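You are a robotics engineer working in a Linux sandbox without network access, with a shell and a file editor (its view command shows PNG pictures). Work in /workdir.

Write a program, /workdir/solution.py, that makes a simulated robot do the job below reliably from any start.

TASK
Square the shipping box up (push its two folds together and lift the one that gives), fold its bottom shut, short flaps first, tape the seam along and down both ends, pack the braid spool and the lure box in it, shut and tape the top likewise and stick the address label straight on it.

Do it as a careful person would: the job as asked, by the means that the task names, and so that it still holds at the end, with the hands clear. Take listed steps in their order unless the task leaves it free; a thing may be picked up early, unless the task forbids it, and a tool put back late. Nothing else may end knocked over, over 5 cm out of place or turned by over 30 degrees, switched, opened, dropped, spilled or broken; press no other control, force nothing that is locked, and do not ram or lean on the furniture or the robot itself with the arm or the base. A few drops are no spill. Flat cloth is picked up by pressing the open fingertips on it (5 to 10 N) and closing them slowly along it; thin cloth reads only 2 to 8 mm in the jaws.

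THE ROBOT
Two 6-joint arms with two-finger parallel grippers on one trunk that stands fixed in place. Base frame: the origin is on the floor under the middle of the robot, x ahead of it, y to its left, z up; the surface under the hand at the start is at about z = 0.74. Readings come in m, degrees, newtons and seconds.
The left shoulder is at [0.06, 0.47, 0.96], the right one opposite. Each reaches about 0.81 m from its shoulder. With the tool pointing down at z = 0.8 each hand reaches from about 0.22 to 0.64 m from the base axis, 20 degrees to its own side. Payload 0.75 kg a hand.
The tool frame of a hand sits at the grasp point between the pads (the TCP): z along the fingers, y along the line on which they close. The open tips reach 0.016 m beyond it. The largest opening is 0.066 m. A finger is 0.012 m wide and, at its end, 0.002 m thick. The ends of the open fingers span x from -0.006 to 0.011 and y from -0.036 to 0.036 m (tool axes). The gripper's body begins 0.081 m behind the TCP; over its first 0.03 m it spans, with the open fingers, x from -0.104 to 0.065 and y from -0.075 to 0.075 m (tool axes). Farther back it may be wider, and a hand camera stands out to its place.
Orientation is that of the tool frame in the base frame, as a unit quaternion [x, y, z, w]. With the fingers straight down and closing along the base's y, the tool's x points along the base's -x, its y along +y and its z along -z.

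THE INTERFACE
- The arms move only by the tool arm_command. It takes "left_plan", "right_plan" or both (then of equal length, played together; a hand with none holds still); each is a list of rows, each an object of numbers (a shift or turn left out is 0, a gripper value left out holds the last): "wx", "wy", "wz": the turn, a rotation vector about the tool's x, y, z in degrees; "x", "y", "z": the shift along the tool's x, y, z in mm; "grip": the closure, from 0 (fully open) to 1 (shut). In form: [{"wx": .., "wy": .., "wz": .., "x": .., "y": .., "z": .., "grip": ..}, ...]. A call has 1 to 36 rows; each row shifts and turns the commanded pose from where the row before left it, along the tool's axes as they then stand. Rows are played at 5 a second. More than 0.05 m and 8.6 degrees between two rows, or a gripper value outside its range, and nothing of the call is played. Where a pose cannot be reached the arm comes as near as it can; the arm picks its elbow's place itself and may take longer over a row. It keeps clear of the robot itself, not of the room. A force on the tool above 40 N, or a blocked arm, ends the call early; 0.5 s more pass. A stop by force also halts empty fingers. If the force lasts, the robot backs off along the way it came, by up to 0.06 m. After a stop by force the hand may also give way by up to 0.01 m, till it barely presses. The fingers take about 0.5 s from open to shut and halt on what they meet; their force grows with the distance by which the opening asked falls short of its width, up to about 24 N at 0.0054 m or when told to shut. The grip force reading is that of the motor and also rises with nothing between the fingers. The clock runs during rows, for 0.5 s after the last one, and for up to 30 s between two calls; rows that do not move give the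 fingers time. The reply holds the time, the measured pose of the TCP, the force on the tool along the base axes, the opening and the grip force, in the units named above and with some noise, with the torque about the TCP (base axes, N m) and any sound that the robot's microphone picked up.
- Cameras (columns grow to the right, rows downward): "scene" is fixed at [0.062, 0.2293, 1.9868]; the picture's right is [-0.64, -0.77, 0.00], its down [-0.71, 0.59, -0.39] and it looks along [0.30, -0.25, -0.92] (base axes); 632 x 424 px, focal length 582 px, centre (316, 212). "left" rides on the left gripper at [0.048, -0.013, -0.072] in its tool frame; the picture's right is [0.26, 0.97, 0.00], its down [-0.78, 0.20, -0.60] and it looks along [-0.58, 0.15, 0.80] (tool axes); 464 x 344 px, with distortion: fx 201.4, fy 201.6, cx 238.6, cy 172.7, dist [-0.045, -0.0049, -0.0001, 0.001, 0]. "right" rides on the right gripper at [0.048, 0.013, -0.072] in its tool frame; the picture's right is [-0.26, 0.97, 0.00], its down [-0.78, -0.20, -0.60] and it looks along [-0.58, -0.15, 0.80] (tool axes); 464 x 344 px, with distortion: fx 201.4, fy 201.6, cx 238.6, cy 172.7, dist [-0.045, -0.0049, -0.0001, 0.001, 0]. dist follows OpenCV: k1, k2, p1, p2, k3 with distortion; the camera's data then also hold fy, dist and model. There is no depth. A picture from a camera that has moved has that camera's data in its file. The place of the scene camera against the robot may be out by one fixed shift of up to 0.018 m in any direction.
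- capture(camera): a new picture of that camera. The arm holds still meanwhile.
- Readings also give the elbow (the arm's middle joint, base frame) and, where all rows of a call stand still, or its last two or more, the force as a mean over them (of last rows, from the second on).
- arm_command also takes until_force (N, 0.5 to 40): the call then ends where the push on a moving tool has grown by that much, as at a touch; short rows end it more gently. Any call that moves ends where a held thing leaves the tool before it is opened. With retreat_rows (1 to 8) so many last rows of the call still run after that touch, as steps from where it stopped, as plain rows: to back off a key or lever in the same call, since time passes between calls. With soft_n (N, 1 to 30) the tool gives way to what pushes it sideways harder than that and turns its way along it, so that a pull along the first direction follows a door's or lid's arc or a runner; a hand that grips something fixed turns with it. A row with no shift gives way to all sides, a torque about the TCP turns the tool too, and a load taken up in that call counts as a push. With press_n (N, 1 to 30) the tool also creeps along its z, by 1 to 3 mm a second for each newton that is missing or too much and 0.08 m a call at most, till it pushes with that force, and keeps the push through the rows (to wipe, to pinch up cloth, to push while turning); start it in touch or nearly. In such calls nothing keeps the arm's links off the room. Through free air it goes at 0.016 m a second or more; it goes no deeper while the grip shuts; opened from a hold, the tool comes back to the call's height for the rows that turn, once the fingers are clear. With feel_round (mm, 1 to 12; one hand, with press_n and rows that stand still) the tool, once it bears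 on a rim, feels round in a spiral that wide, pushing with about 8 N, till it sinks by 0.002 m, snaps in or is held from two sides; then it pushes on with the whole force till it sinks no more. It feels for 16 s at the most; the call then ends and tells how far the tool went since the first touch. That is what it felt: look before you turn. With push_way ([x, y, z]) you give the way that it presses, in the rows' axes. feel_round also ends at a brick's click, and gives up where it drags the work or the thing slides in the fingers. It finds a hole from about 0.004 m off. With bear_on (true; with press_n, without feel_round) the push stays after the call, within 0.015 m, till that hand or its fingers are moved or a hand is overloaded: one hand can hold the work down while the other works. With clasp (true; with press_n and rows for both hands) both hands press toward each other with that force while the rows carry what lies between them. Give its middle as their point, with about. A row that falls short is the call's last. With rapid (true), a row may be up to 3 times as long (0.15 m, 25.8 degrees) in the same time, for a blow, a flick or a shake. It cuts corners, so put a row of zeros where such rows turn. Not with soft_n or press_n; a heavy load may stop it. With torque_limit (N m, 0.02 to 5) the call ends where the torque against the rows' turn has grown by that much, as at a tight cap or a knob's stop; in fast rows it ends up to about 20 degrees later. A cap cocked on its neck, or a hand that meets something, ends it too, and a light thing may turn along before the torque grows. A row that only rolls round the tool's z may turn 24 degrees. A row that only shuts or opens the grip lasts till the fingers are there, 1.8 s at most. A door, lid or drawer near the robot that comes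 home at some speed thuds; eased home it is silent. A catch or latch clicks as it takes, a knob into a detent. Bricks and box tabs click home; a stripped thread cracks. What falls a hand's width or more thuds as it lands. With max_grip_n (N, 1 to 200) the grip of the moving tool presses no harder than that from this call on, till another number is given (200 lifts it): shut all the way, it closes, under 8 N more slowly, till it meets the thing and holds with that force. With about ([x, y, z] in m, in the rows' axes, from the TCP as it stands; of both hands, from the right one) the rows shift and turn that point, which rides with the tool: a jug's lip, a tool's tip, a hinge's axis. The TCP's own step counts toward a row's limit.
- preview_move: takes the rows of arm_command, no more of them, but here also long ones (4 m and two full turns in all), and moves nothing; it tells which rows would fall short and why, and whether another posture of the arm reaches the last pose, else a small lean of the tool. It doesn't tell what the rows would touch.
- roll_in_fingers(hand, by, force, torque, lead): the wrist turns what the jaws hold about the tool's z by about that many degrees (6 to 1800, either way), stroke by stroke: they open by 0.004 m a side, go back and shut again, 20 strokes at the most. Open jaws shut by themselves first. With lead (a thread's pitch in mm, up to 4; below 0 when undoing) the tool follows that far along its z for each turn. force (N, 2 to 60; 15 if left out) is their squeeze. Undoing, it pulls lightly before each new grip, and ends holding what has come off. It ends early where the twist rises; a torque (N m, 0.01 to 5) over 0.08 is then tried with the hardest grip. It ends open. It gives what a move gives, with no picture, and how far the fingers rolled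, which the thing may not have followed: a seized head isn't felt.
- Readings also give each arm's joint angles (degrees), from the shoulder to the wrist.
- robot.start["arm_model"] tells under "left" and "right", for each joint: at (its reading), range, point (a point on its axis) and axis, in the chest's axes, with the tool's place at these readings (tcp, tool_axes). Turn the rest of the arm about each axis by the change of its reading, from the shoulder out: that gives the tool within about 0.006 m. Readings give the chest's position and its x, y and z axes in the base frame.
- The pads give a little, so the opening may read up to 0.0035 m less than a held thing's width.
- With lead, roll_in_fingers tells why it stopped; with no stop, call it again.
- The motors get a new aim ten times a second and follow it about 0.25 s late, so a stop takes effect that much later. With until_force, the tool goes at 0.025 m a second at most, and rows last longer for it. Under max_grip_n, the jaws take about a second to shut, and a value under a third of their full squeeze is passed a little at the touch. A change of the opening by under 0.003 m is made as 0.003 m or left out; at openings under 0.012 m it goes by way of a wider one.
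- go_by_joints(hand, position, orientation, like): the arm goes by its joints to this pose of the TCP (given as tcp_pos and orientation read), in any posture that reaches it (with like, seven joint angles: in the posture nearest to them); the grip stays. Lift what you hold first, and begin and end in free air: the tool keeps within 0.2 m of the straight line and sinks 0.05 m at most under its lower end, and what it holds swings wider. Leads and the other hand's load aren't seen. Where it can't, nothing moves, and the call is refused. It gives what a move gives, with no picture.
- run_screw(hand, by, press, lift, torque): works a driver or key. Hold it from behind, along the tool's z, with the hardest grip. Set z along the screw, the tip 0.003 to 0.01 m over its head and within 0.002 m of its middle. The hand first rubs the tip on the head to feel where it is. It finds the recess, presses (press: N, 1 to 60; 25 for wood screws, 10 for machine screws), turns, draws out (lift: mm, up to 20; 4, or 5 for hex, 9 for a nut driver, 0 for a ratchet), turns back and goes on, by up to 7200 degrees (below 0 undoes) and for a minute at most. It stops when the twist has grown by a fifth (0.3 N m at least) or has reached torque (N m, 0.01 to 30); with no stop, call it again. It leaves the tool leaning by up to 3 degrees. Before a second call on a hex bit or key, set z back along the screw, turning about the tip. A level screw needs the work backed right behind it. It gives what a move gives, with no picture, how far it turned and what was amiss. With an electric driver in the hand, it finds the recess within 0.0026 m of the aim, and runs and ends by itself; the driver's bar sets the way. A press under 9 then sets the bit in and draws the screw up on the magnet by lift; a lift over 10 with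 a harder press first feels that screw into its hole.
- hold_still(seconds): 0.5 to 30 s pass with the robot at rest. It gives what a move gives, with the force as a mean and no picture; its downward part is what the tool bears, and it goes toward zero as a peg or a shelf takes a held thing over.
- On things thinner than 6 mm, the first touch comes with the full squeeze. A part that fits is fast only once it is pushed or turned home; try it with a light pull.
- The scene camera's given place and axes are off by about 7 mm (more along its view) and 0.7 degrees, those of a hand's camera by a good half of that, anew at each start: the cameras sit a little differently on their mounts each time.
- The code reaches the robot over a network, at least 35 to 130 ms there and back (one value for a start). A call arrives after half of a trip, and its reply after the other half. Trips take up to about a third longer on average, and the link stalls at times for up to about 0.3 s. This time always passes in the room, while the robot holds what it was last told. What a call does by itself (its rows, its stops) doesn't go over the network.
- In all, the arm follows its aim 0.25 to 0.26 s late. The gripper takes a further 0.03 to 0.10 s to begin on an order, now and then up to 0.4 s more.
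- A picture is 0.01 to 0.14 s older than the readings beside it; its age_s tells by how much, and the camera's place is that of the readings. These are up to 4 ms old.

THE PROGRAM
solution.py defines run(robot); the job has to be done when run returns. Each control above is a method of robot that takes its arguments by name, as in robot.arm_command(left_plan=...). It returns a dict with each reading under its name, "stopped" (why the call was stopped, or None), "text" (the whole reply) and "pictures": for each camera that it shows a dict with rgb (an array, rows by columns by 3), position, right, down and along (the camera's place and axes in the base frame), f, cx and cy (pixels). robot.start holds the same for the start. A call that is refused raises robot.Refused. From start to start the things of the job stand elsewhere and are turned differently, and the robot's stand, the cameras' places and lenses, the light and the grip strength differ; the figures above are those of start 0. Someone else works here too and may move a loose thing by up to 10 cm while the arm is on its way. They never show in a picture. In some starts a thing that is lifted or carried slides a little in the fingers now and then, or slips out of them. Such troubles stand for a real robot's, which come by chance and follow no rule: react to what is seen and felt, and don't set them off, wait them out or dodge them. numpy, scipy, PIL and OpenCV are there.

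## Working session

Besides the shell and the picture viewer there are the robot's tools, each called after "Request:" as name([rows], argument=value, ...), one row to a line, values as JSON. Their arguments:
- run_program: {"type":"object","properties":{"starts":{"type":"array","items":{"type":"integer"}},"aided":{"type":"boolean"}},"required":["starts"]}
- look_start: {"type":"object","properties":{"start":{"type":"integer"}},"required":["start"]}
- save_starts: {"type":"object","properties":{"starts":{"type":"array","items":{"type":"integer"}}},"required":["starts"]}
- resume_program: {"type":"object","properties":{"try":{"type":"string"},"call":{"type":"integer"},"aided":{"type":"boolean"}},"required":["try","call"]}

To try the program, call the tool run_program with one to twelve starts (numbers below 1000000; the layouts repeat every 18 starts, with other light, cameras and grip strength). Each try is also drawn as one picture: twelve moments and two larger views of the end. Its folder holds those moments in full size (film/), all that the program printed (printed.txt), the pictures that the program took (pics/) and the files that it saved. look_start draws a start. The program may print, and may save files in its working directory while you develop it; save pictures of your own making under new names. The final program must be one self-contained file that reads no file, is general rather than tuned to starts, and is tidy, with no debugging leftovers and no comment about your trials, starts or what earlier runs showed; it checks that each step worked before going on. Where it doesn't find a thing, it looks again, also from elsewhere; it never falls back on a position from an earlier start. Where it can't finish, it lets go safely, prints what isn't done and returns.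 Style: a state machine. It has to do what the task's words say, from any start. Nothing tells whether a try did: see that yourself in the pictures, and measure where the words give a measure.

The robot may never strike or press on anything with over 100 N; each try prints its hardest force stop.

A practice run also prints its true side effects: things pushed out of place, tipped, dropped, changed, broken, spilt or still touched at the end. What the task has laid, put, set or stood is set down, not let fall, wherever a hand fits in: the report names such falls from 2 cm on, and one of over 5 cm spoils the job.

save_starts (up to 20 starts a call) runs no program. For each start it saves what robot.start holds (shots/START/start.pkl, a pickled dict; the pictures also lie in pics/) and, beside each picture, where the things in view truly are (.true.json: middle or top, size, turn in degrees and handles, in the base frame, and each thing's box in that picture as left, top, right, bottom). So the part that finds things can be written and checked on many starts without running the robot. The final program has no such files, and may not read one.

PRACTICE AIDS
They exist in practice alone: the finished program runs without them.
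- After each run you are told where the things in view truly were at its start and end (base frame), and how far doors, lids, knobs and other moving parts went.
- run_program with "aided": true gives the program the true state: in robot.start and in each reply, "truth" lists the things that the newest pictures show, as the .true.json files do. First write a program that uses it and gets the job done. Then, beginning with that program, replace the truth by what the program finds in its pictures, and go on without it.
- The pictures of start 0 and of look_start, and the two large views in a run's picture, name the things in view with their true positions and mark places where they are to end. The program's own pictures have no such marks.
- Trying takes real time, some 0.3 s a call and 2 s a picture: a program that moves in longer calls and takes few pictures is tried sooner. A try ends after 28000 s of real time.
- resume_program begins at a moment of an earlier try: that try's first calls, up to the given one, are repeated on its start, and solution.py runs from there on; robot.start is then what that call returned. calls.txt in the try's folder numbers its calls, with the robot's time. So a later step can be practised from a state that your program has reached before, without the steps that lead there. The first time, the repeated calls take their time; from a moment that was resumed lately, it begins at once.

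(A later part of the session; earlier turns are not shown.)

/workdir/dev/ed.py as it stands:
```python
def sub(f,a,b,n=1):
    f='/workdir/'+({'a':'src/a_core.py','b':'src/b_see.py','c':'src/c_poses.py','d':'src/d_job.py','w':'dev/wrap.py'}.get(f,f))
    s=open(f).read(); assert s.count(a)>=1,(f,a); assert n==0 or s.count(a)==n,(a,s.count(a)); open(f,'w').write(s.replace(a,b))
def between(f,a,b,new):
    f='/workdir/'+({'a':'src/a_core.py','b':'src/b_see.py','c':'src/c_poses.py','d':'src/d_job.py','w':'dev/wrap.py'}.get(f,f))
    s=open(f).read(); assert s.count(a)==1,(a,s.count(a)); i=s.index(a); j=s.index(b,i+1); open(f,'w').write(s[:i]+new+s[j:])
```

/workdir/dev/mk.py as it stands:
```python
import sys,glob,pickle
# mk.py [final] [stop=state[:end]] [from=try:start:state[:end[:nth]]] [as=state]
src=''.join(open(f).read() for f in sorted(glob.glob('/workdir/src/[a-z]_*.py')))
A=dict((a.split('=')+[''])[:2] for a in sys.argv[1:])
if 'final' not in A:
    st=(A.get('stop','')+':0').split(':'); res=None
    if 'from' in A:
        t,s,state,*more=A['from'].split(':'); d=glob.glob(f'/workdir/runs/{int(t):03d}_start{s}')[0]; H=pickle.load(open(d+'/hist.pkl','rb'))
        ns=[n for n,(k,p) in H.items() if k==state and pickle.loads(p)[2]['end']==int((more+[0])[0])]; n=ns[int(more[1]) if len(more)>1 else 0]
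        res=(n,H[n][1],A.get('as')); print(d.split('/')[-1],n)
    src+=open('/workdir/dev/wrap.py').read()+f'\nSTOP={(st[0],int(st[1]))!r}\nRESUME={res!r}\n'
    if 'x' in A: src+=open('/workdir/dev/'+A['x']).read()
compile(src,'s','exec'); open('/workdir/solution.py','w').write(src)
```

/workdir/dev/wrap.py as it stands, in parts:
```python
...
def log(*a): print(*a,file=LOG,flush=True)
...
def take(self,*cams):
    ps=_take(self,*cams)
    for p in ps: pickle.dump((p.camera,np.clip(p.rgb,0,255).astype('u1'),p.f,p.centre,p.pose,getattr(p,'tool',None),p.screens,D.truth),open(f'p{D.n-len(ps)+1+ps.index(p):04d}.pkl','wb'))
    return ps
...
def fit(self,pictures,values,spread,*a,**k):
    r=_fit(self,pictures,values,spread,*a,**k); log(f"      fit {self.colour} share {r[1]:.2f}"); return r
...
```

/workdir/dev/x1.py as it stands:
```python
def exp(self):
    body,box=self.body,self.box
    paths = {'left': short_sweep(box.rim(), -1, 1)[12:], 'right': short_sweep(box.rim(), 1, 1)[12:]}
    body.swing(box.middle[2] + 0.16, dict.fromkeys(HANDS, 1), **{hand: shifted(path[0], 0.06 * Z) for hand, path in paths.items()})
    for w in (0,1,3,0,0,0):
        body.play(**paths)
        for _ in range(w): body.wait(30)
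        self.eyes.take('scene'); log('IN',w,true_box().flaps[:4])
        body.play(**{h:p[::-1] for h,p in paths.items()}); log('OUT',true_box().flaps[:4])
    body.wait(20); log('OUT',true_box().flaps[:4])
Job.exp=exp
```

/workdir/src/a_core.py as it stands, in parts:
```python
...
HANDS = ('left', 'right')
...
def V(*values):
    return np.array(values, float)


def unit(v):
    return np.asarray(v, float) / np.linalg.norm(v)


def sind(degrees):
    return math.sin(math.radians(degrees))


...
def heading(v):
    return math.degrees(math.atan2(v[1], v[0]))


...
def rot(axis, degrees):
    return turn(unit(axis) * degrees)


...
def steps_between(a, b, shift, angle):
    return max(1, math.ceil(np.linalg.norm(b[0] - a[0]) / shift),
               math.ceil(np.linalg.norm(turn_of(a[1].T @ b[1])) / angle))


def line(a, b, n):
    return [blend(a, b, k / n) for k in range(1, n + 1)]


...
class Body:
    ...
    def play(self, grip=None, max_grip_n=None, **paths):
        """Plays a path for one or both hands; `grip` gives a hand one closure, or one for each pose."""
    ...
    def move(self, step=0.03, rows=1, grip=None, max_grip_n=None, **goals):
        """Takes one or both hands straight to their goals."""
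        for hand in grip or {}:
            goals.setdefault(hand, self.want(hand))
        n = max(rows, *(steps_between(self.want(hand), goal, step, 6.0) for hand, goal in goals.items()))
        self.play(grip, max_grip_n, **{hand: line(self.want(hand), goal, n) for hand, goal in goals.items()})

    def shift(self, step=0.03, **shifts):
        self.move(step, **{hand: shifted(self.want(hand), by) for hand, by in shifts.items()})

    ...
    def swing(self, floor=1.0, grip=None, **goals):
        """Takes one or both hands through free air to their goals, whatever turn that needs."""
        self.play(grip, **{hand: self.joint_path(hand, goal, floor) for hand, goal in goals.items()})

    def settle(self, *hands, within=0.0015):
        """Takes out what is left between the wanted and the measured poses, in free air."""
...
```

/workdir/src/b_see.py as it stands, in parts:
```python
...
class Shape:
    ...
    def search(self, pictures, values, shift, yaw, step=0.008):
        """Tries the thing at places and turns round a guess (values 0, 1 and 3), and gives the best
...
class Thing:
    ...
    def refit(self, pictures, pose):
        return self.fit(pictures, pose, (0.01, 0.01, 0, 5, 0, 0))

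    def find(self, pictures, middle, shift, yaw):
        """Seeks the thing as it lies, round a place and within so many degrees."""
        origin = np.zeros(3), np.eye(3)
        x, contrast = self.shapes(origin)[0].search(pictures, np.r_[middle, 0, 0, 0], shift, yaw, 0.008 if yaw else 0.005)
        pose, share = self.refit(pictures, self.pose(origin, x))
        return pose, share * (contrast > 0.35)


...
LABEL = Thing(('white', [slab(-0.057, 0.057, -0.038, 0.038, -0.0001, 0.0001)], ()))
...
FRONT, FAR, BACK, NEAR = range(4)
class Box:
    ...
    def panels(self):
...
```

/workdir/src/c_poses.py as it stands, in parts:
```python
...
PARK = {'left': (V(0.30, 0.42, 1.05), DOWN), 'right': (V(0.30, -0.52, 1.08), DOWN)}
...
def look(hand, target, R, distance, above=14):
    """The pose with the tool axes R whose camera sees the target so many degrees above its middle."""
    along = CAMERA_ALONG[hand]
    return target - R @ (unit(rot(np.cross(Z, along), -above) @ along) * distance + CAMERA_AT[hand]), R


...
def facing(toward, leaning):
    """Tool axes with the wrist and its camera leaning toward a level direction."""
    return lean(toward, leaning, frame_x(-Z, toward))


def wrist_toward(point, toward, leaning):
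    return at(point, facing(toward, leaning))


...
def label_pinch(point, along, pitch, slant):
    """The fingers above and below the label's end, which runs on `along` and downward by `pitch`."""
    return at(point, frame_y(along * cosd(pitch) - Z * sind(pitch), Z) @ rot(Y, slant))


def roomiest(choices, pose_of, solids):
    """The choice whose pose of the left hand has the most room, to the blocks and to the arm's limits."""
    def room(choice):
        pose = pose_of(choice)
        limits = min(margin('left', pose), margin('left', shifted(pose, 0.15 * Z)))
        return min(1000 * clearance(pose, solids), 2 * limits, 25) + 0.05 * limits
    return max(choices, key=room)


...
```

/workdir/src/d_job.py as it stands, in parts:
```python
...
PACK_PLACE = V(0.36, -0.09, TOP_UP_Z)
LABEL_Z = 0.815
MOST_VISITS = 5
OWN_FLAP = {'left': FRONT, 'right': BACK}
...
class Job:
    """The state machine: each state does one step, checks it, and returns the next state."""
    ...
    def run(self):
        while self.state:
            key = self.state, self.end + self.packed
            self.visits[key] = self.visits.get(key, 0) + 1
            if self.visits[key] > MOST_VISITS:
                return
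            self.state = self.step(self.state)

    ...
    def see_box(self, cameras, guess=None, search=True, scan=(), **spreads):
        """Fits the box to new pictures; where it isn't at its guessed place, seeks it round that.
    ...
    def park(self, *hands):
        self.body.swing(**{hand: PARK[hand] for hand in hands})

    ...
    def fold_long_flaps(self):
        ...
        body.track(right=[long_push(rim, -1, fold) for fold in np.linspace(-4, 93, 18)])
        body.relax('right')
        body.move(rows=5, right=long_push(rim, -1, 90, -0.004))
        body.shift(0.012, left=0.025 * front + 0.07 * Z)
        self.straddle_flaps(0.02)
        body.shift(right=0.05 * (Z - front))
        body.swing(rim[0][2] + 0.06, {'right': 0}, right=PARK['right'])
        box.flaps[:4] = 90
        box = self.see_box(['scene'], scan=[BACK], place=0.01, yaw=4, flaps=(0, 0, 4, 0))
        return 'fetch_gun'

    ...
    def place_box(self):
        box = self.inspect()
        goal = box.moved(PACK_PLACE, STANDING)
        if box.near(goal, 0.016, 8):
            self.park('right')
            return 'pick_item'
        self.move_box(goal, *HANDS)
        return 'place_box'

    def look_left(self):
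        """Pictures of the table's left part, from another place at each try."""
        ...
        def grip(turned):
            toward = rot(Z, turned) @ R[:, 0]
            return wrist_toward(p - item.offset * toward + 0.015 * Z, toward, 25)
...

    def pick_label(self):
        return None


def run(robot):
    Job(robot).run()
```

View /tmp/a.png

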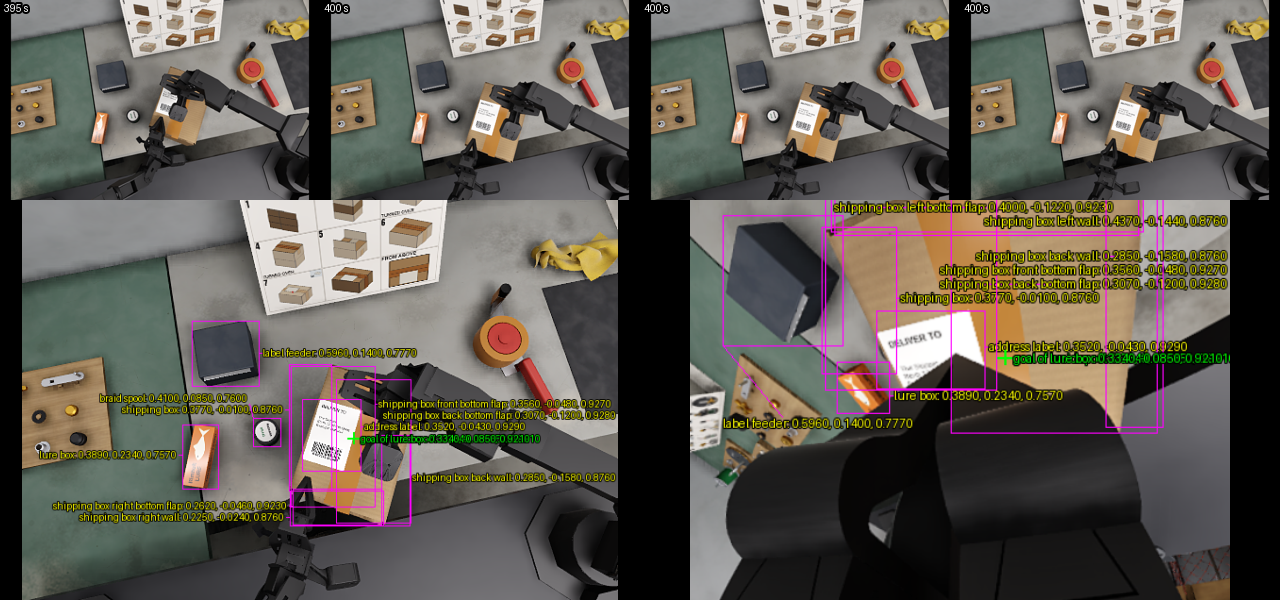

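```bash
cd /workdir && sed -n 341,385p runs/066_start*/solution.py | cut -c1-220; grep -v cap runs/066_start*/log.txt | cut -c1-170 | head -40
```

```text
def label_pose(tip,d,p=25,s=1):
    return at(tip,frame(d*cosd(p)-Z*sind(p),s*Z))
def lab(b):
    t=b.thing('address label'); log('    label',t and {k:v for k,v in t.items() if k not in('name','box')})

def exp(b):
    m,S=b.mem['m'],b.mem['S']; d=S[:,0]
    def lab(b):
        t=b.thing('address label'); log('    label',t and ((S.T@(V(*t['centre'])-m)*1000).round(),t['yaw'],t['tilt'],t['foot_top_z']))
    P=lambda a,z,p=20:label_pose(m+S@V(a,0.043,z),d,p)
    b.rel(left=(0,0,0.14)); b.move(left=P(-0.04,0.10)); b.settle('left'); b.cap('left','scene'); lab(b)
    for a,z in ((-0.025,0.07),(-0.028,0.05),(-0.035,0.03),(-0.04,0.015),(-0.042,0.006)):
        b.move(left=P(a,z),step=0.006); b.cap('left'); lab(b)
    R=lambda a,z,l=0.043:at(m+S@V(a,l,z),lean(-S[:,1],15,frame_x(-Z,d)))
    b.jmove('right',*R(0.03,0.06),grip=1); b.move(right=R(0.03,-0.004),step=0.008); b.cap('right','scene'); lab(b)
    b.move(grip={'left':0.8},n=4); b.cap('left'); lab(b)
    b.move(left=P(-0.08,0.012),step=0.005); b.cap('left','scene'); lab(b)
    b.move(left=P(-0.16,0.06)); b.move(right=R(-0.045,-0.004),step=0.008); b.rel(right=(0,-0.05,0.08)); b.cap('right','scene'); lab(b); b.box()
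#202  l 402 140 1048 e -1 0 -1 F 0 0 -2 w0 |q -64 6 107 74 58 -13 r 0 0 0
#203  l 359 -50 1035 e -1 1 3 F -2 6 0 w0 |q -72 22 90 85 39 -11 r 0 0 0
#204 settle l 360 -52 1033 e -1 -2 0 F -2 7 1 w0 |q -72 22 90 85 39 -11 r 0 0 0
#205 settle l 362 -49 1031 e 2 1 -1 F 1 -7 0 w0 |q -72 22 90 85 39 -11 r 0 0 0
    label (array([-8., 46., 73.]), -120.0, 36, [0.969, 1.03])
#208  l 375 -57 1003 e 2 1 1 F -3 7 1 w0 |q -71 27 89 90 37 -16 r 0 0 0
    label (array([ 8., 46., 45.]), -120.0, 35, [0.942, 1.003])
#210  l 374 -54 981 e 3 3 -1 F 0 0 2 w0 |q -71 28 91 94 38 -22 r 0 0 0
    label (array([ 9., 50., 28.]), -120.0, 29, [0.929, 0.981])
#212  l 366 -52 961 e 1 1 -1 F 1 0 3 w0 |q -72 29 93 99 39 -28 r 0 0 0
    label (array([ 4., 47., 18.]), -120.0, 17, [0.929, 0.961])
#214  l 362 -51 946 e 1 0 -1 F 0 -2 1 w0 |q -72 30 95 102 39 -32 r 0 0 0
    label (array([ 1., 47., 11.]), -120.0, 5, [0.929, 0.947])
#216  l 361 -50 942 e 2 0 4 F 1 -1 4 w0 |q -72 31 96 103 40 -34 r 0 -1 0
    label (array([-0., 47.,  9.]), -120.0, 1, [0.929, 0.943])
#218  r 460 -204 1022 e 28 -106 19 F -6 -5 -2 w0 |q 44 24 69 4 73 -107 r 1 7 -37
#219  r 430 -97 1005 e -2 0 3 F -7 -6 -3 w0 |q 44 24 69 4 73 -107 r 0 0 0
#220  r 430 -95 948 e -1 2 9 F 2 1 13 w0 |q 44 26 78 5 62 -108 r 1 0 0
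    label (array([-1., 48.,  8.]), -120.0, 0, [0.929, 0.942])
#223  l 363 -49 948 e 4 1 10 F 1 -1 4 w13 |q -72 31 96 103 40 -34 r -1 -1 0
    label (array([-0., 49.,  9.]), -120.0, 0, [0.929, 0.943])
#225  l 330 -30 946 e 3 0 2 F 4 -6 -1 w13 |q -76 26 103 103 43 -37 r -1 -1 0
    label (array([-2., 49.,  2.]), -120.0, 0, [0.929, 0.93])
#228  l 258 10 990 e 1 0 -3 F 1 -5 -2 w13 |q -84 13 114 94 50 -31 r 0 0 0
#229  r 374 -62 948 e 7 -3 9 F 6 4 5 w0 |q 52 23 83 2 59 -98 r 1 -1 0
#230  r 366 -109 1018 e -2 0 0 F -1 0 -3 w0 |q 48 13 83 3 70 -102 r 0 0 0
    label (array([-66.,  45.,   2.]), -119.0, 0, [0.929, 0.93])
    BOX[0.377, -0.01, 0.876] y150 t90 babof=90 fbof=90 lbof=90 lw=88 rbof=90 rw=88
```

```bash
cd /workdir && python3 - <<'E'
import sys; sys.path.insert(0,'dev')
from ed import *
between('d',"    def pick_label(self):","def run(robot)",'''    def pick_label(self):
        """Pinches the end of the label that stands out of the feeder, and draws the label off."""
        body = self.body
        self.park('right')
        label, share = LABEL.find(self.look_left(), V(0.57, 0.15, LABEL_Z), 0.2, 40)
        if share < 0.5:
            return 'pick_label'

        def pinch(x, z, slant):
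            return label_pinch(label[0] + label[1] @ V(x - 0.057, 0, z), label[1][:, 0], 25, slant)
        self.slant = roomiest(sorted(range(-40, 41, 5), key=abs), lambda slant: pinch(-0.045, 0.012, slant), self.box.panels())
        body.swing(0.9, {'left': 0.4}, left=pinch(-0.05, 0.07, self.slant))
        near, share = LABEL.refit(self.eyes.take('left', 'scene'), label)
        if share < 0.4 or steps_between(label, near, 0.012, 8) > 1:
            return 'pick_label'
        label = near
        body.move(left=pinch(-0.03, 0.012, self.slant))
        body.settle('left')
        body.move(0.008, left=pinch(0.014, -0.003, self.slant))
        body.grip(200, left=1)
        for x, z in ((-0.006, 0.007), (-0.026, 0.017), (-0.036, 0.06), (-0.036, 0.14)):
            body.move(0.01, left=pinch(x, z, self.slant))
        return 'lay_label'

    def lay_label(self):
        """Lines the hanging label up with the seam and lays it beside that; the right hand pins it as the left lets go."""
        body = self.body
        m, S = rim = self.box.rim()
        aside, turned = LABEL_ASIDE, 0.0

        def over(along, up):
            return label_pinch(m + S @ V(along, aside, up), rot(Z, turned) @ S[:, 0], 20, self.slant)
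        body.swing(m[2] + 0.1, {'right': 0}, left=over(-0.04, 0.11), right=label_look(rim))
        m, S = rim = self.see_box(['scene', 'right'], place=0.01, yaw=3).rim()
        for _ in range(2):
            body.move(0.01, left=over(-0.025, 0.072))
            body.settle('left')
            hanging = rot(Z, turned) @ S @ rot(Y, 35)
            guess = m + S @ V(-0.025, aside, 0.072) + 0.043 * hanging[:, 0], hanging
            (p, R), share = LABEL.fit(self.eyes.take('right', 'scene'), guess, (0.006, 0.006, 0.003, 6, 4, 6), (16, 8, 4, 3))
            if share < 0.3:
                return 'pick_label'
            askew = heading(S.T @ R[:, 0])
            turned -= askew
            aside -= (p - m) @ S[:, 1] - 0.035 * sind(askew) - LABEL_ASIDE
        for along, up in ((-0.025, 0.07), (-0.028, 0.05), (-0.035, 0.03), (-0.04, 0.015), (-0.042, 0.008)):
            body.move(0.006, left=over(along, up))
        body.swing(m[2] + 0.06, {'right': 1}, right=dab(m + S @ V(0.03, LABEL_ASIDE, 0.05), S))
        body.move(0.008, right=dab(m + S @ V(0.03, LABEL_ASIDE, -0.005), S))
        body.grip(left=0.8)
        body.move(0.005, left=over(-0.08, 0.012))
        body.move(left=over(-0.14, 0.07))
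        return 'press_label'

    def see_label(self):
        """Where the label lies on the box, and whether it is straight and wholly on the top."""
        body, rim = self.body, self.box.rim()
        body.shift(0.015, right=0.04 * Z)
        body.swing(rim[0][2] + 0.06, dict.fromkeys(HANDS, 0), left=PARK['left'], right=label_look(rim))
        m, S = self.see_box(['scene', 'right'], place=0.01, yaw=3).rim()
        (p, R), share = LABEL.refit(self.pictures, (m + S @ V(0, LABEL_ASIDE, 0.002), S))
        return p, share > 0.5 and abs(heading(S.T @ R[:, 0])) < 5 and abs((p - m) @ S[:, 1]) < 0.05

    def press_label(self):
        body = self.body
        middle, _ = self.see_label()
        S = self.box.rim()[1]
        body.swing(middle[2] + 0.06, {'right': 1}, right=dab(middle + 0.03 * Z, S))
        for along, across in itertools.product((0, 0.042, -0.042), (0, 0.024, -0.024)):
            above, below = (dab(middle + S @ V(along, across, up), S) for up in (0.012, -0.009))
            body.play(right=[above] * 2 + line(above, below, 3) + [below] * 3 + line(below, above, 2) + [above])
        self.see_label()
        self.park('right')
        return None


''')
sub('d',"LABEL_Z = 0.815\n","LABEL_Z, LABEL_ASIDE = 0.815, 0.041\n")
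sub('c',"def roomiest(",'''def label_look(rim):
    m, S = rim
    return look('right', m + 0.03 * S[:, 1], facing(S @ unit(V(0.5, -1, 0)), 0), 0.24, 14)


def dab(point, S):
    return wrist_toward(point, S @ unit(V(0.5, -1, 0)), 12)


def roomiest(''')
open('dev/x1.py','w').write('''
_pl=Job.press_label
def pl(self):
    _pl(self); body=self.body; m,S=self.box.rim()
    body.swing(0.9,{'right':1},right=dab(m+S@V(0.03,0.041,0.03),S)); body.move(0.005,right=dab(m+S@V(0.03,0.041,-0.002),S))
    body.move(0.005,right=dab(m+S@V(0.0,0.041,-0.002),S)); self.see_label()
Job.press_label=pl
''')
E
python3 dev/mk.py from=93:0:pick_label:1 x=x1.py
```

```text
093_start0 448
```

Request:
resume_program(try="093_start0", call=448, aided=true)

```text
start 0: the program ran to its end; ended at 1008 s after 64 calls; force stops 0; side effects: none; picture: runs/094_start0/film.png
truly, at the start (base frame, m): shipping box middle [0.4, -0.09, 0.742], turned -90.0 degrees; braid spool middle [0.358, 0.067, 0.76], turned -87.0 degrees; shipping box inside top [0.355, -0.09, 0.828], turned -90.0 degrees; lure box middle [0.29, 0.14, 0.757], turned -87.0 degrees; address label middle [0.52, 0.14, 0.815], turned -90.0 degrees; shipping box front bottom flap middle [0.306, -0.09, 0.742], turned to 0.0 degrees (shut 90.0, open 0.0); shipping box left bottom flap middle [0.31, -0.055, 0.749], turned to 0.0 degrees (shut 90.0, open 0.0); shipping box back bottom flap middle [0.306, -0.26, 0.752], turned to 0.0 degrees (shut 90.0, open 0.0); shipping box left wall middle [0.4, -0.055, 0.749], turned to 2.0 degrees (shut 90.0, open 0.0); shipping box back wall middle [0.4, -0.26, 0.752], turned to 178.0 degrees (shut 90.0, open 0.0); shipping box front top flap middle [0.494, -0.09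, 0.742], turned to 0.0 degrees (shut 90.0, open 0.0); shipping box left top flap middle [0.49, -0.055, 0.749], turned to 0.0 degrees (shut 90.0, open 0.0); shipping box back top flap middle [0.494, -0.26, 0.752], turned to 0.0 degrees (shut 90.0, open 0.0); label feeder middle [0.546, 0.14, 0.777], turned -90.0 degrees; red tape gun middle [0.414, -0.491, 0.769], turned 10.0 degrees; leaflet middle [0.734, -0.175, 0.873], turned -90.0 degrees
truly, at the end (base frame, m): shipping box middle [0.348, -0.059, 0.792], turned -20.0 degrees; braid spool middle [0.307, -0.166, 0.763], turned -137.0 degrees; lure box middle [0.377, -0.158, 0.765], turned 73.0 degrees; address label middle [0.341, -0.097, 0.873], turned -111.0 degrees; shipping box back top flap middle [0.306, -0.192, 0.869], turned to 53.2 degrees (shut 90.0, open 0.0); shipping box front top flap middle [0.336, -0.092, 0.869], turned to 53.5 degrees (shut 90.0, open 0.0); shipping box right top flap middle [0.395, -0.17, 0.84], turned to 88.8 degrees (shut 90.0, open 0.0); shipping box left top flap middle [0.248, -0.114, 0.84], turned to 88.8 degrees (shut 90.0, open 0.0); shipping box back wall middle [0.294, -0.225, 0.792], turned to 91.9 degrees (shut 90.0, open 0.0); shipping box left wall middle [0.207, -0.101, 0.792], turned to 88.1 degrees (shut 90.0, open 0.0); shipping box front bottom flap middle [0.334, -0.1, 0.742], turned to 90.0 degrees (shut 90.0, open 0.0); shipping box left bottom flap middle [0.248, -0.114, 0.745], turned to 89.7 degrees (shut 90.0, open 0.0); black crank grip middle [0.43, 0.485, 0.766], turned -90.0 degrees; gold cap nut middle [0.5, 0.5, 0.757], turned -90.0 degrees; red tape gun middle [0.416, -0.491, 0.769], turned 9.0 degrees; parts board middle [0.505, 0.585, 0.751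], turned -90.0 degrees
truly, parts that move: shipping box front bottom flap turns from 90 (shut) to 0 (open) degrees: 0 at the start, 0 to 90.2 on the way, 90 at the end; shipping box left bottom flap turns from 90 (shut) to 0 (open) degrees: 0 at the start, 0 to 89.9 on the way, 89.7 at the end; shipping box back bottom flap turns from 90 (shut) to 0 (open) degrees: 0 at the start, 0 to 90.2 on the way, 90 at the end; shipping box left wall turns from 90 (shut) to 0 (open) degrees: 2 at the start, 2 to 88.1 on the way, 88.1 at the end; shipping box back wall turns from 90 (shut) to 0 (open) degrees: 178 at the start, 91.9 to 178 on the way, 91.9 at the end; shipping box front top flap turns from 90 (shut) to 0 (open) degrees: 0 at the start, 0 to 90.3 on the way, 53.5 at the end; shipping box left top flap turns from 90 (shut) to 0 (open) degrees: 0 at the start, -0.1 to 143.1 on the way, 88.8 at the end; shipping box back top flap turns from 90 (shut) to 0 (open) degrees: 0 at the start, 0 to 90.3 on the way, 53.2 at the end
```

```bash
cd /workdir && C=140 dev/H 94 0 | head -44
```

```text
== pick_label end 1 at call 448 cpu 1
#449 |r 302 -519 1080 e 2 1 0 A 520 140 815 y-90 t0 || 397 -106 792 y-33 c92 [53 89 53 89]
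#450 |l 362 246 1015 e 2 3 -2 || 397 -106 792 y-33 c92 [53 ? ? 89]
   thing 513 137 815 0 < 0.66>
#453 |l 392 141 888 e 0 0 -4 w40.0 || 397 -106 792 y-33 c92 [53 89 53 89]
   thing 513 137 815 0 < 0.95>
#456 |l 412 142 832 e 1 0 -2 w40.0
#457 |l 412 141 831 e 0 -1 -2 w40.0
#458 |l 411 142 831 e -1 1 -3 w40.0
#459 |l 456 141 818 e 0 -1 0 w40.0
#460 |l 459 137 827 e 3 -4 9 w1.1 A 522 142 821 y-85 t0
#461 |l 437 141 828 e 1 -1 0 w0.2 A 497 144 829 y-85 t28
#462 |l 416 142 836 e 0 1 -2 w0.1 A 479 146 826 y-85 t6
#463 |l 406 142 879 e 0 1 -3 w0.1 A 461 146 847 y-86 t36
#464 |l 405 142 960 e -1 1 -2 w0.1 A 459 145 926 y-86 t39
== lay_label end 1 at call 464 cpu 2
#465 |l 362 -35 961 e -2 0 2 w0.1 |r 387 -117 994 e -1 0 1
   seen 389 -104 793 y-33 c93 ERR -8 2 1 [-0.  -0.   0.1] c1 < 0.50 0.50>
#468 |l 378 -45 923 e -2 0 2 w0.1
#469 |l 379 -45 922 e -1 0 0 w0.1
#472 |l 381 -46 920 e 2 1 -1 w0.1 < 0.84>
#473 |l 377 -48 919 e -2 -1 -2 w0.1
#474 |l 380 -46 919 e 1 1 -2 w0.1
#477 |l 380 -47 922 e 1 1 2 w0.1 < 0.83>
#478 |l 379 -46 902 e 3 0 2 w0.1
#479 |l 373 -43 885 e 3 0 6 w0.1 || 397 -106 792 y-33 c92 [65 89 53 89]
#480 |l 368 -41 873 e 2 -1 8 w0.1 || 397 -106 792 y-33 c92 [76 89 53 89]
#481 |l 367 -41 867 e 3 -3 10 w0.2 || 397 -106 792 y-33 c92 [81 89 53 90]
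#482 |r 436 -88 911 e 0 2 2 w0.0
#483 |r 436 -85 866 e 0 4 11 w0.0 || 396 -103 792 y-32 c92 [90 90 53 90]
#484 |l 368 -40 863 e 3 -1 6 w12.1
#485 |l 335 -18 863 e 3 0 2 w12.8
#486 |l 280 14 918 e -2 0 -2 w13.2
== press_label end 1 at call 486 cpu 4
#487 |r 436 -87 892 e 0 2 -2 w0.0 || 396 -103 792 y-33 c92 [64 89 53 89]
#488 |l 299 419 1050 e -1 -1 0 |r 390 -118 993 e 0 2 -1 || 379 -109 792 y-29 c92 [54 89 53 89]
   seen 371 -109 793 y-29 c93 ERR -8 1 1 [-0.  -0.  -0.3] c1 < 0.76>
   thing 404 -74 846 -25 < 0.33>
#491 |r 404 -75 895 e 0 3 4 w0.0 || 379 -109 792 y-29 c92 [58 89 53 89]
#492 |r 406 -74 877 e 2 3 3 w0.0 || 379 -109 792 y-29 c92 [77 89 53 89]
#493 |r 416 -53 875 e 0 4 1 w0.0 || 376 -114 792 y-27 c92 [63 89 53 89]
#494 |r 393 -95 875 e 0 4 1 w0.0 || 353 -159 792 y-25 c92 [60 89 53 89]
#495 |r 441 -98 872 e 1 0 -2 w0.0 || 352 -161 792 y-25 c92 [53 89 53 89]
#496 |r 450 -75 869 e -3 2 -4 w0.0
```

```bash
cd /workdir && python3 - <<'E'
import sys; sys.path.insert(0,'dev')
from ed import *
sub('d',"label[1][:, 0], 25, slant)","label[1][:, 0], 16, slant)")
sub('d',"pinch(0.014, -0.003, self.slant)","pinch(0.014, -0.001, self.slant)")
sub('d',"        box = self.see_box(['scene'], scan=[BACK], place=0.01, yaw=4, flaps=(0, 0, 4, 0))\n","        box = self.see_box(['scene'], place=0.01, yaw=4)\n")
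sub('d',"if box.near(goal, 0.016, 8):\n            self.park","if box.near(goal, 0.014, 8):\n            self.park")
open('dev/S','w').write('''#!/usr/bin/env python3
# S try : one summary per start
import sys,glob,re,itertools
for d in sorted(glob.glob(f'/workdir/runs/{int(sys.argv[1]):03d}_start*'),key=lambda d:int(d.split('start')[1])):
    if len(sys.argv)>2 and d.split('start')[1] not in sys.argv[2:]: continue
    L=open(d+'/log.txt').read().split('\\n'); out=[]; n=''
    for l in L:
        if l.startswith('#'): n=l.split()[0]
        if l.startswith('=='): w=l.split(); out.append(''.join(x[:2].title() for x in w[1].split('_'))+w[6])
        m=re.search(r'SING. -?\\d+|LIM. -([3-9]|\\d\\d)',l)
        if m: out.append('('+m[0].replace(' ','')+')')
        if '!!' in l:
            if 'heard' in l:
                h=set(re.findall(r'[a-z]+',l.split('heard')[1]))-{'rip','snap'}
                if h: out.append('('+n+','.join(h)+')')
            if 'None' not in l or 'reach' in l: out.append('('+n+l[7:75]+')')
        if 'TAPE' in l: out.append('(T'+','.join(l.split()[2:])[:-3]+')')
        if 'TROUBLE' in l: out.append('('+l.strip()[:60]+')')
    print(d.split('start')[1]+':',' '.join(k for k,_ in itertools.groupby(out)),n,'|',open(d+'/printed.txt').read().strip()[-200:].replace('\\n',' '))
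''')
E
chmod +x dev/S; python3 dev/mk.py x=x1.py
```

```text
(no output)
```

Request:
run_program(starts=[1,2,3], aided=true)

```text
start 1: the program ran to its end; ended at 980 s after 487 calls; force stops 0; side effects: order label is still touched; picture: runs/095_start1/film.png
truly, at the start (base frame, m): shipping box middle [0.384, -0.011, 0.742], turned -107.0 degrees; braid spool middle [0.436, 0.177, 0.76], turned -137.0 degrees; lure box middle [0.342, 0.328, 0.757], turned 112.0 degrees; address label middle [0.551, 0.245, 0.815], turned -115.0 degrees; shipping box front bottom flap middle [0.294, 0.016, 0.742], turned to 0.0 degrees (shut 90.0, open 0.0); shipping box back bottom flap middle [0.245, -0.147, 0.752], turned to 0.0 degrees (shut 90.0, open 0.0); shipping box left bottom flap middle [0.307, 0.049, 0.749], turned to 0.0 degrees (shut 90.0, open 0.0); shipping box back wall middle [0.335, -0.174, 0.752], turned to 178.0 degrees (shut 90.0, open 0.0); shipping box left wall middle [0.394, 0.023, 0.749], turned to 2.0 degrees (shut 90.0, open 0.0); shipping box front top flap middle [0.474, -0.037, 0.742], turned to 0.0 degrees (shut 90.0, open 0.0); shipping box back top flap middle [0.425, -0.2, 0.752], turned to 0.0 degrees (shut 90.0, open 0.0); shipping box left top flap middle [0.48, -0.003, 0.749], turned to 0.0 degrees (shut 90.0, open 0.0); label feeder middle [0.575, 0.234, 0.777], turned -115.0 degrees; black crank grip middle [0.43, 0.585, 0.766], turned -90.0 degrees; gold cap nut middle [0.5, 0.6, 0.757], turned -90.0 degrees; red tape gun middle [0.45, -0.395, 0.769], turned 24.0 degrees
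truly, at the end (base frame, m): shipping box middle [0.433, -0.034, 0.792], turned -34.0 degrees; address label middle [0.412, -0.075, 0.845], turned -126.0 degrees; shipping box front top flap middle [0.409, -0.07, 0.843], turned to 90.3 degrees (shut 90.0, open 0.0); shipping box right top flap middle [0.452, -0.153, 0.839], turned to 90.0 degrees (shut 90.0, open 0.0); shipping box back top flap middle [0.365, -0.146, 0.843], turned to 90.2 degrees (shut 90.0, open 0.0); shipping box left top flap middle [0.322, -0.063, 0.839], turned to 90.0 degrees (shut 90.0, open 0.0); shipping box left wall middle [0.286, -0.04, 0.792], turned to 87.8 degrees (shut 90.0, open 0.0); shipping box right wall middle [0.488, -0.176, 0.792], turned to 87.8 degrees (shut 90.0, open 0.0); shipping box back wall middle [0.341, -0.182, 0.792], turned to 92.2 degrees (shut 90.0, open 0.0); leaflet middle [0.734, -0.075, 0.873], turned -90.0 degrees; red tape gun middle [0.454, -0.398, 0.769], turned 21.0 degrees; label feeder middle [0.575, 0.234, 0.777], turned -115.0 degrees
truly, parts that move: shipping box front bottom flap turns from 90 (shut) to 0 (open) degrees: 0 at the start, -9.3 to 90.3 on the way, 90 at the end; shipping box back bottom flap turns from 90 (shut) to 0 (open) degrees: 0 at the start, -50 to 90.3 on the way, 90 at the end; shipping box left bottom flap turns from 90 (shut) to 0 (open) degrees: 0 at the start, 0 to 143.6 on the way, 89.7 at the end; shipping box back wall turns from 90 (shut) to 0 (open) degrees: 178 at the start, 45 to 178 on the way, 92.2 at the end; shipping box left wall turns from 90 (shut) to 0 (open) degrees: 2 at the start, 2 to 135 on the way, 87.8 at the end; shipping box front top flap turns from 90 (shut) to 0 (open) degrees: 0 at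 the start, -0.2 to 90.3 on the way, 90.3 at the end; shipping box back top flap turns from 90 (shut) to 0 (open) degrees: 0 at the start, -1.9 to 90.3 on the way, 90.2 at the end; shipping box left top flap turns from 90 (shut) to 0 (open) degrees: 0 at the start, -0.1 to 143.6 on the way, 90 at the end
EXC Blocked('a pose was out of reach')

start 2: the program ran to its end; ended at 476 s after 227 calls; force stops 0; side effects: order carton front bottom is still touched; order gun is still touched; picture: runs/095_start2/film.png
truly, at the start (base frame, m): shipping box middle [0.4, -0.09, 0.742], turned -90.0 degrees; braid spool middle [0.418, 0.152, 0.76], turned -67.0 degrees; shipping box inside top [0.355, -0.09, 0.828], turned -90.0 degrees; lure box middle [0.254, 0.204, 0.757], turned 94.0 degrees; address label middle [0.52, 0.14, 0.815], turned -90.0 degrees; shipping box left bottom flap middle [0.31, -0.055, 0.749], turned to 0.0 degrees (shut 90.0, open 0.0); shipping box front bottom flap middle [0.306, -0.09, 0.742], turned to 0.0 degrees (shut 90.0, open 0.0); shipping box left wall middle [0.4, -0.055, 0.749], turned to 2.0 degrees (shut 90.0, open 0.0); label feeder middle [0.546, 0.14, 0.777], turned -90.0 degrees; shipping box back bottom flap middle [0.306, -0.26, 0.752], turned to 0.0 degrees (shut 90.0, open 0.0); shipping box left top flap middle [0.49, -0.055, 0.749], turned to 0.0 degrees (shut 90.0, open 0.0); shipping box back wall middle [0.4, -0.26, 0.752], turned to 178.0 degrees (shut 90.0, open 0.0); shipping box front top flap middle [0.494, -0.09, 0.742], turned to 0.0 degrees (shut 90.0, open 0.0); black crank grip middle [0.43, 0.485, 0.766], turned -90.0 degrees; shipping box back top flap middle [0.494, -0.26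, 0.752], turned to 0.0 degrees (shut 90.0, open 0.0); gold cap nut middle [0.5, 0.5, 0.757], turned -90.0 degrees
truly, at the end (base frame, m): shipping box middle [0.443, -0.035, 0.876], turned 145.0 degrees; braid spool middle [0.418, 0.152, 0.76], turned -67.0 degrees; shipping box inside top [0.394, -0.106, 0.921], turned 145.0 degrees; lure box middle [0.254, 0.204, 0.757], turned 94.0 degrees; address label middle [0.52, 0.14, 0.815], turned -90.0 degrees; shipping box front bottom flap middle [0.419, -0.071, 0.927], turned to 90.3 degrees (shut 90.0, open 0.0); red tape gun middle [0.195, 0.039, 1.007], turned -43.0 degrees; shipping box right bottom flap middle [0.326, -0.061, 0.923], turned to 90.0 degrees (shut 90.0, open 0.0); shipping box back bottom flap middle [0.364, -0.139, 0.927], turned to 90.2 degrees (shut 90.0, open 0.0); shipping box left bottom flap middle [0.457, -0.148, 0.923], turned to 90.0 degrees (shut 90.0, open 0.0); shipping box right wall middle [0.291, -0.035, 0.876], turned to 87.7 degrees (shut 90.0, open 0.0); shipping box front top flap middle [0.444, -0.035, 0.783], turned to -1.0 degrees (shut 90.0, open 0.0); shipping box back wall middle [0.339, -0.174, 0.876], turned to 92.3 degrees (shut 90.0, open 0.0); shipping box left wall middle [0.491, -0.174, 0.876], turned to 87.7 degrees (shut 90.0, open 0.0); shipping box right top flap middle [0.291, -0.035, 0.787], turned to 0.0 degrees (shut 90.0, open 0.0); shipping box back top flap middle [0.339, -0.173, 0.783], turned to 1.4 degrees (shut 90.0, open 0.0)
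truly, parts that move: shipping box left bottom flap turns from 90 (shut) to 0 (open) degrees: 0 at the start, -0.1 to 144.1 on the way, 90 at the end; shipping box front bottom flap turns from 90 (shut) to 0 (open) degrees: 0 at the start, -11.3 to 90.3 on the way, 90.3 at the end; shipping box left wall turns from 90 (shut) to 0 (open) degrees: 2 at the start, 2 to 135 on the way, 87.7 at the end; shipping box back bottom flap turns from 90 (shut) to 0 (open) degrees: 0 at the start, -62.4 to 90.3 on the way, 90.2 at the end; shipping box left top flap turns from 90 (shut) to 0 (open) degrees: 0 at the start, -0.1 to 0 on the way, -0.1 at the end; shipping box back wall turns from 90 (shut) to 0 (open) degrees: 178 at the start, 45 to 178 on the way, 92.3 at the end; shipping box front top flap turns from 90 (shut) to 0 (open) degrees: 0 at the start, -1 to 7.6 on the way, -1 at the end; shipping box back top flap turns from 90 (shut) to 0 (open) degrees: 0 at the start, -2.4 to 2.7 on the way, 1.4 at the end
EXC Trouble('the gun is not in the hand')

start 3: the program ran to its end; ended at 961 s after 466 calls; force stops 0; side effects: order label is still touched; picture: runs/095_start3/film.png
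truly, at the start (base frame, m): braid spool middle [0.383, 0.111, 0.76], turned -95.0 degrees; shipping box inside top [0.355, -0.14, 0.828], turned -90.0 degrees; lure box middle [0.283, 0.071, 0.757], turned 96.0 degrees; address label middle [0.52, 0.09, 0.815], turned -90.0 degrees; shipping box left bottom flap middle [0.31, -0.105, 0.749], turned to 0.0 degrees (shut 90.0, open 0.0); shipping box front bottom flap middle [0.306, -0.14, 0.742], turned to 0.0 degrees (shut 90.0, open 0.0); shipping box left wall middle [0.4, -0.105, 0.749], turned to 2.0 degrees (shut 90.0, open 0.0); shipping box back bottom flap middle [0.306, -0.31, 0.752], turned to 0.0 degrees (shut 90.0, open 0.0); shipping box left top flap middle [0.49, -0.105, 0.749], turned to 0.0 degrees (shut 90.0, open 0.0); shipping box back wall middle [0.4, -0.31, 0.752], turned to 178.0 degrees (shut 90.0, open 0.0); shipping box front top flap middle [0.494, -0.14, 0.742], turned to 0.0 degrees (shut 90.0, open 0.0); shipping box back top flap middle [0.494, -0.31, 0.752], turned to 0.0 degrees (shut 90.0, open 0.0); label feeder middle [0.546, 0.09, 0.777], turned -90.0 degrees; leaflet middle [0.734, -0.225, 0.873], turned -90.0 degrees
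truly, at the end (base frame, m): shipping box middle [0.431, -0.029, 0.792], turned -32.0 degrees; address label middle [0.412, -0.062, 0.925], turned -118.0 degrees; shipping box front top flap middle [0.408, -0.066, 0.843], turned to 90.3 degrees (shut 90.0, open 0.0); shipping box left top flap middle [0.322, -0.061, 0.839], turned to 90.0 degrees (shut 90.0, open 0.0); shipping box back top flap middle [0.367, -0.143, 0.843], turned to 90.2 degrees (shut 90.0, open 0.0); shipping box right top flap middle [0.453, -0.147, 0.839], turned to 90.0 degrees (shut 90.0, open 0.0); shipping box left wall middle [0.284, -0.039, 0.792], turned to 88.0 degrees (shut 90.0, open 0.0); shipping box back wall middle [0.344, -0.179, 0.792], turned to 92.0 degrees (shut 90.0, open 0.0); shipping box right wall middle [0.491, -0.169, 0.792], turned to 88.0 degrees (shut 90.0, open 0.0); label feeder middle [0.546, 0.09, 0.777], turned -90.0 degrees; leaflet middle [0.734, -0.225, 0.873], turned -90.0 degrees
truly, parts that move: shipping box left bottom flap turns from 90 (shut) to 0 (open) degrees: 0 at the start, 0 to 144 on the way, 89.7 at the end; shipping box front bottom flap turns from 90 (shut) to 0 (open) degrees: 0 at the start, -9.6 to 90.3 on the way, 90 at the end; shipping box left wall turns from 90 (shut) to 0 (open) degrees: 2 at the start, 2 to 135 on the way, 88 at the end; shipping box back bottom flap turns from 90 (shut) to 0 (open) degrees: 0 at the start, -49.5 to 90.3 on the way, 90 at the end; shipping box left top flap turns from 90 (shut) to 0 (open) degrees: 0 at the start, -0.2 to 143.6 on the way, 90 at the end; shipping box back wall turns from 90 (shut) to 0 (open) degrees: 178 at the start, 45 to 178 on the way, 92 at the end; shipping box front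 top flap turns from 90 (shut) to 0 (open) degrees: 0 at the start, -1.8 to 90.3 on the way, 90.3 at the end; shipping box back top flap turns from 90 (shut) to 0 (open) degrees: 0 at the start, -1.9 to 90.3 on the way, 90.2 at the end
EXC Blocked('a pose was out of reach')
```

```bash
cd /workdir; dev/S 95
```

```text
1: Su0 PlBl44 HoFl60 PiFl72 LiBl77 (LIMr-4) TaFrFl81 OpBo87 ChSq94 FoShFl98 (LIMr-3) FoLoFl107 FeGu147 StTa159 FiTa183 ReGu211 ChTa223 TuOv228 (LIMl-3) PlBo246 PiIt251 PiIt254 PlIt264 PiIt280 PlIt293 ShTo309 FoShFl313 FoShFl323 FoLoFl332 FeGu368 StTa380 FiTa404 ReGu432 ChTa444 PiLa449 LaLa466 (LIMl-5) (#487None ['left hand out of reach, approached as far as the arm can: row) #487 | EXC Blocked('a pose was out of reach')
2: Su0 PlBl44 HoFl57 HoFl69 HoFl81 PiFl93 LiBl98 TaFrFl103 OpBo109 ChSq116 (LIMl-3) FoShFl120 (LIMr-3) FoLoFl129 FeGu169 StTa182 FiTa206 #227 | EXC Trouble('the gun is not in the hand')
3: Su0 PlBl44 HoFl58 PiFl70 LiBl75 TaFrFl79 OpBo85 ChSq92 (LIMl-3) FoShFl96 FoLoFl105 FeGu145 StTa156 FiTa180 ReGu208 ChTa221 TuOv227 (LIMl-3) PlBo245 PiIt250 PlIt260 PiIt276 PlIt288 ShTo304 FoShFl308 FoShFl318 FoLoFl327 FeGu363 StTa375 FiTa399 ReGu427 ChTa440 PiLa446 LaLa462 (LIMl-4) (LIMl-5) (#466None ['left hand out of reach, approached as far as the arm can: row) #466 | EXC Blocked('a pose was out of reach')
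```

```bash
cd /workdir && for s in 1 2 3; do ls -l --time-style=full-iso runs/095_start$s | awk '{print $7,$9}' | grep -v '^ ' | sort | sed -n '1p;2p;$p' | cut -c1-8,19- | tr '\n' ' '; echo; done; nproc; df -h /workdir | tail -1; C=140 dev/H 95 1 "== pick_label" | grep -v "^#45[0-7]"; C=150 dev/H 95 2 "^#218"; grep "== " runs/095_start1/log.txt | tail -1
```

```text
00:00:00 calls.txt 00:00:00 film.png 09:10:59 film 
00:00:00 calls.txt 00:00:00 film.png 08:48:29 film 
00:00:00 calls.txt 00:00:00 film.png 09:08:51 film 
2
/dev/vda        252G  2.5G   79G   3% /
== pick_label end 1 at call 449 cpu 68
   thing 555 242 815 -24 < 0.90>
   thing 554 242 815 -26 < 0.90>
#458 |l 466 293 828 e 1 1 -3 w39.8 || 388 -108 792 y-34 c92
#459 |l 466 291 830 e 0 -1 -1 w39.8
#460 |l 466 291 830 e 0 -1 -1 w39.8
#461 |l 506 273 817 e 1 0 -1 w39.8
#462 |l 508 272 823 e 3 -1 5 w0.0 A 552 245 820 y-115 t0
#463 |l 486 280 824 e -1 -2 -2 w0.0 A 530 251 819 y-116 t7
#464 |l 468 288 834 e -1 -2 -2 w0.0 A 511 259 825 y-116 t10
#465 |l 458 294 877 e -2 -1 -2 w0.0 A 496 267 851 y-116 t30 || 389 -109 792 y-34 c92 [90 ? 90 90]
#466 |l 460 295 956 e -1 1 -3 w0.0 A 497 269 930 y-116 t30
== lay_label end 1 at call 466 cpu 69
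#467 |l 361 -43 957 e -9 -3 -2 w0.0 |r 390 -124 993 e 0 0 0 LIMl -2 || 388 -108 792 y-34 c92
   seen 389 -109 793 y-34 c93 ERR 1 0 1 [-0.  -0.  -0.2] c1 < 0.64 0.64>
#470 |l 381 -47 921 e -3 0 0 w0.0 LIMl -1
#471 |l 381 -49 920 e -3 -1 -1 w0.0 LIMl 2
#472 |l 382 -49 920 e -2 -1 -1 w0.0 LIMl 2
#475 |l 387 -45 920 e 1 0 -1 w0.0 < 0.57>
#478 |l 384 -48 919 e 0 0 0 w0.0 < 0.49>
#479 |l 384 -44 899 e 2 2 0 w0.0
#480 |l 379 -41 880 e 2 0 1 w0.0
#481 |l 372 -40 864 e 0 -1 0 w0.0 || 388 -109 792 y-34 c92
#482 |l 370 -39 858 e 0 -1 2 w0.0 || 387 -108 792 y-34 c92
#483 |r 435 -95 913 e -2 -1 3 w0.0
#484 |r 437 -94 864 e 0 1 10 w0.0
#485 |l 372 -40 864 e 2 -2 7 w11.9
#486 |l 333 -22 863 e -6 -6 3 w12.5 LIMl -1
#487 |l 287 2 900 e -2 -15 -19 w13.2 LIMl -5
    ['left hand out of reach, approached as far as the arm can: row 3 (row 3: joint 4 at its end (1 is at the shoulder); short by 0.007 m an
Traceback (most recent call last):
<run_path>.Blocked: a pose was out of reach

#218 |r 200 66 1086 e 2 -3 4 GUN 8 -1 -3 psi 42 de 0 Q -124 -2 13 tilt 51 off -1
#219 |r 173 83 1054 e 0 -4 0 GUN 8 -2 -3 psi 42 de -0 Q -138 -6 0 tilt 58 off -1
#220 |r 170 90 1032 e 3 -4 3 GUN 8 -1 -3 psi 43 de -1 Q -137 -6 -12 tilt 62 off -2 || 382 -106 876 y-38 c88
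#221 |l 412 -28 947 e -1 -3 16 || 383 -106 876 y-38 c88
#222 |r 171 90 1032 e 4 -5 7 GUN 9 -2 -2 psi 44 de -3 Q -136 -9 -12 tilt 62 off -3
    ['heard: rip']
   roller -129 4 -13 held 13 0 1 41 aside 4 flex -2 < 0.31>
#224 |r 172 89 1027 e 2 -4 4 GUN 9 -3 -3 psi 43 de -7 Q -137 -8 -19 tilt 61 off -3
    ['heard: rip']
   roller -136 -12 -27 held 13 0 1 41 aside 5 flex -8 < 0.30>
#226 |r 170 89 1013 e -3 -3 5 GUN 10 -1 -4 psi 47 de -8 Q -140 -16 -25 tilt 65 off -9 || 391 -104 876 y-35 c88
Traceback (most recent call last): < 0.13>
<run_path>.Trouble: the gun is not in the hand

== lay_label end 1 at call 466 cpu 69
```

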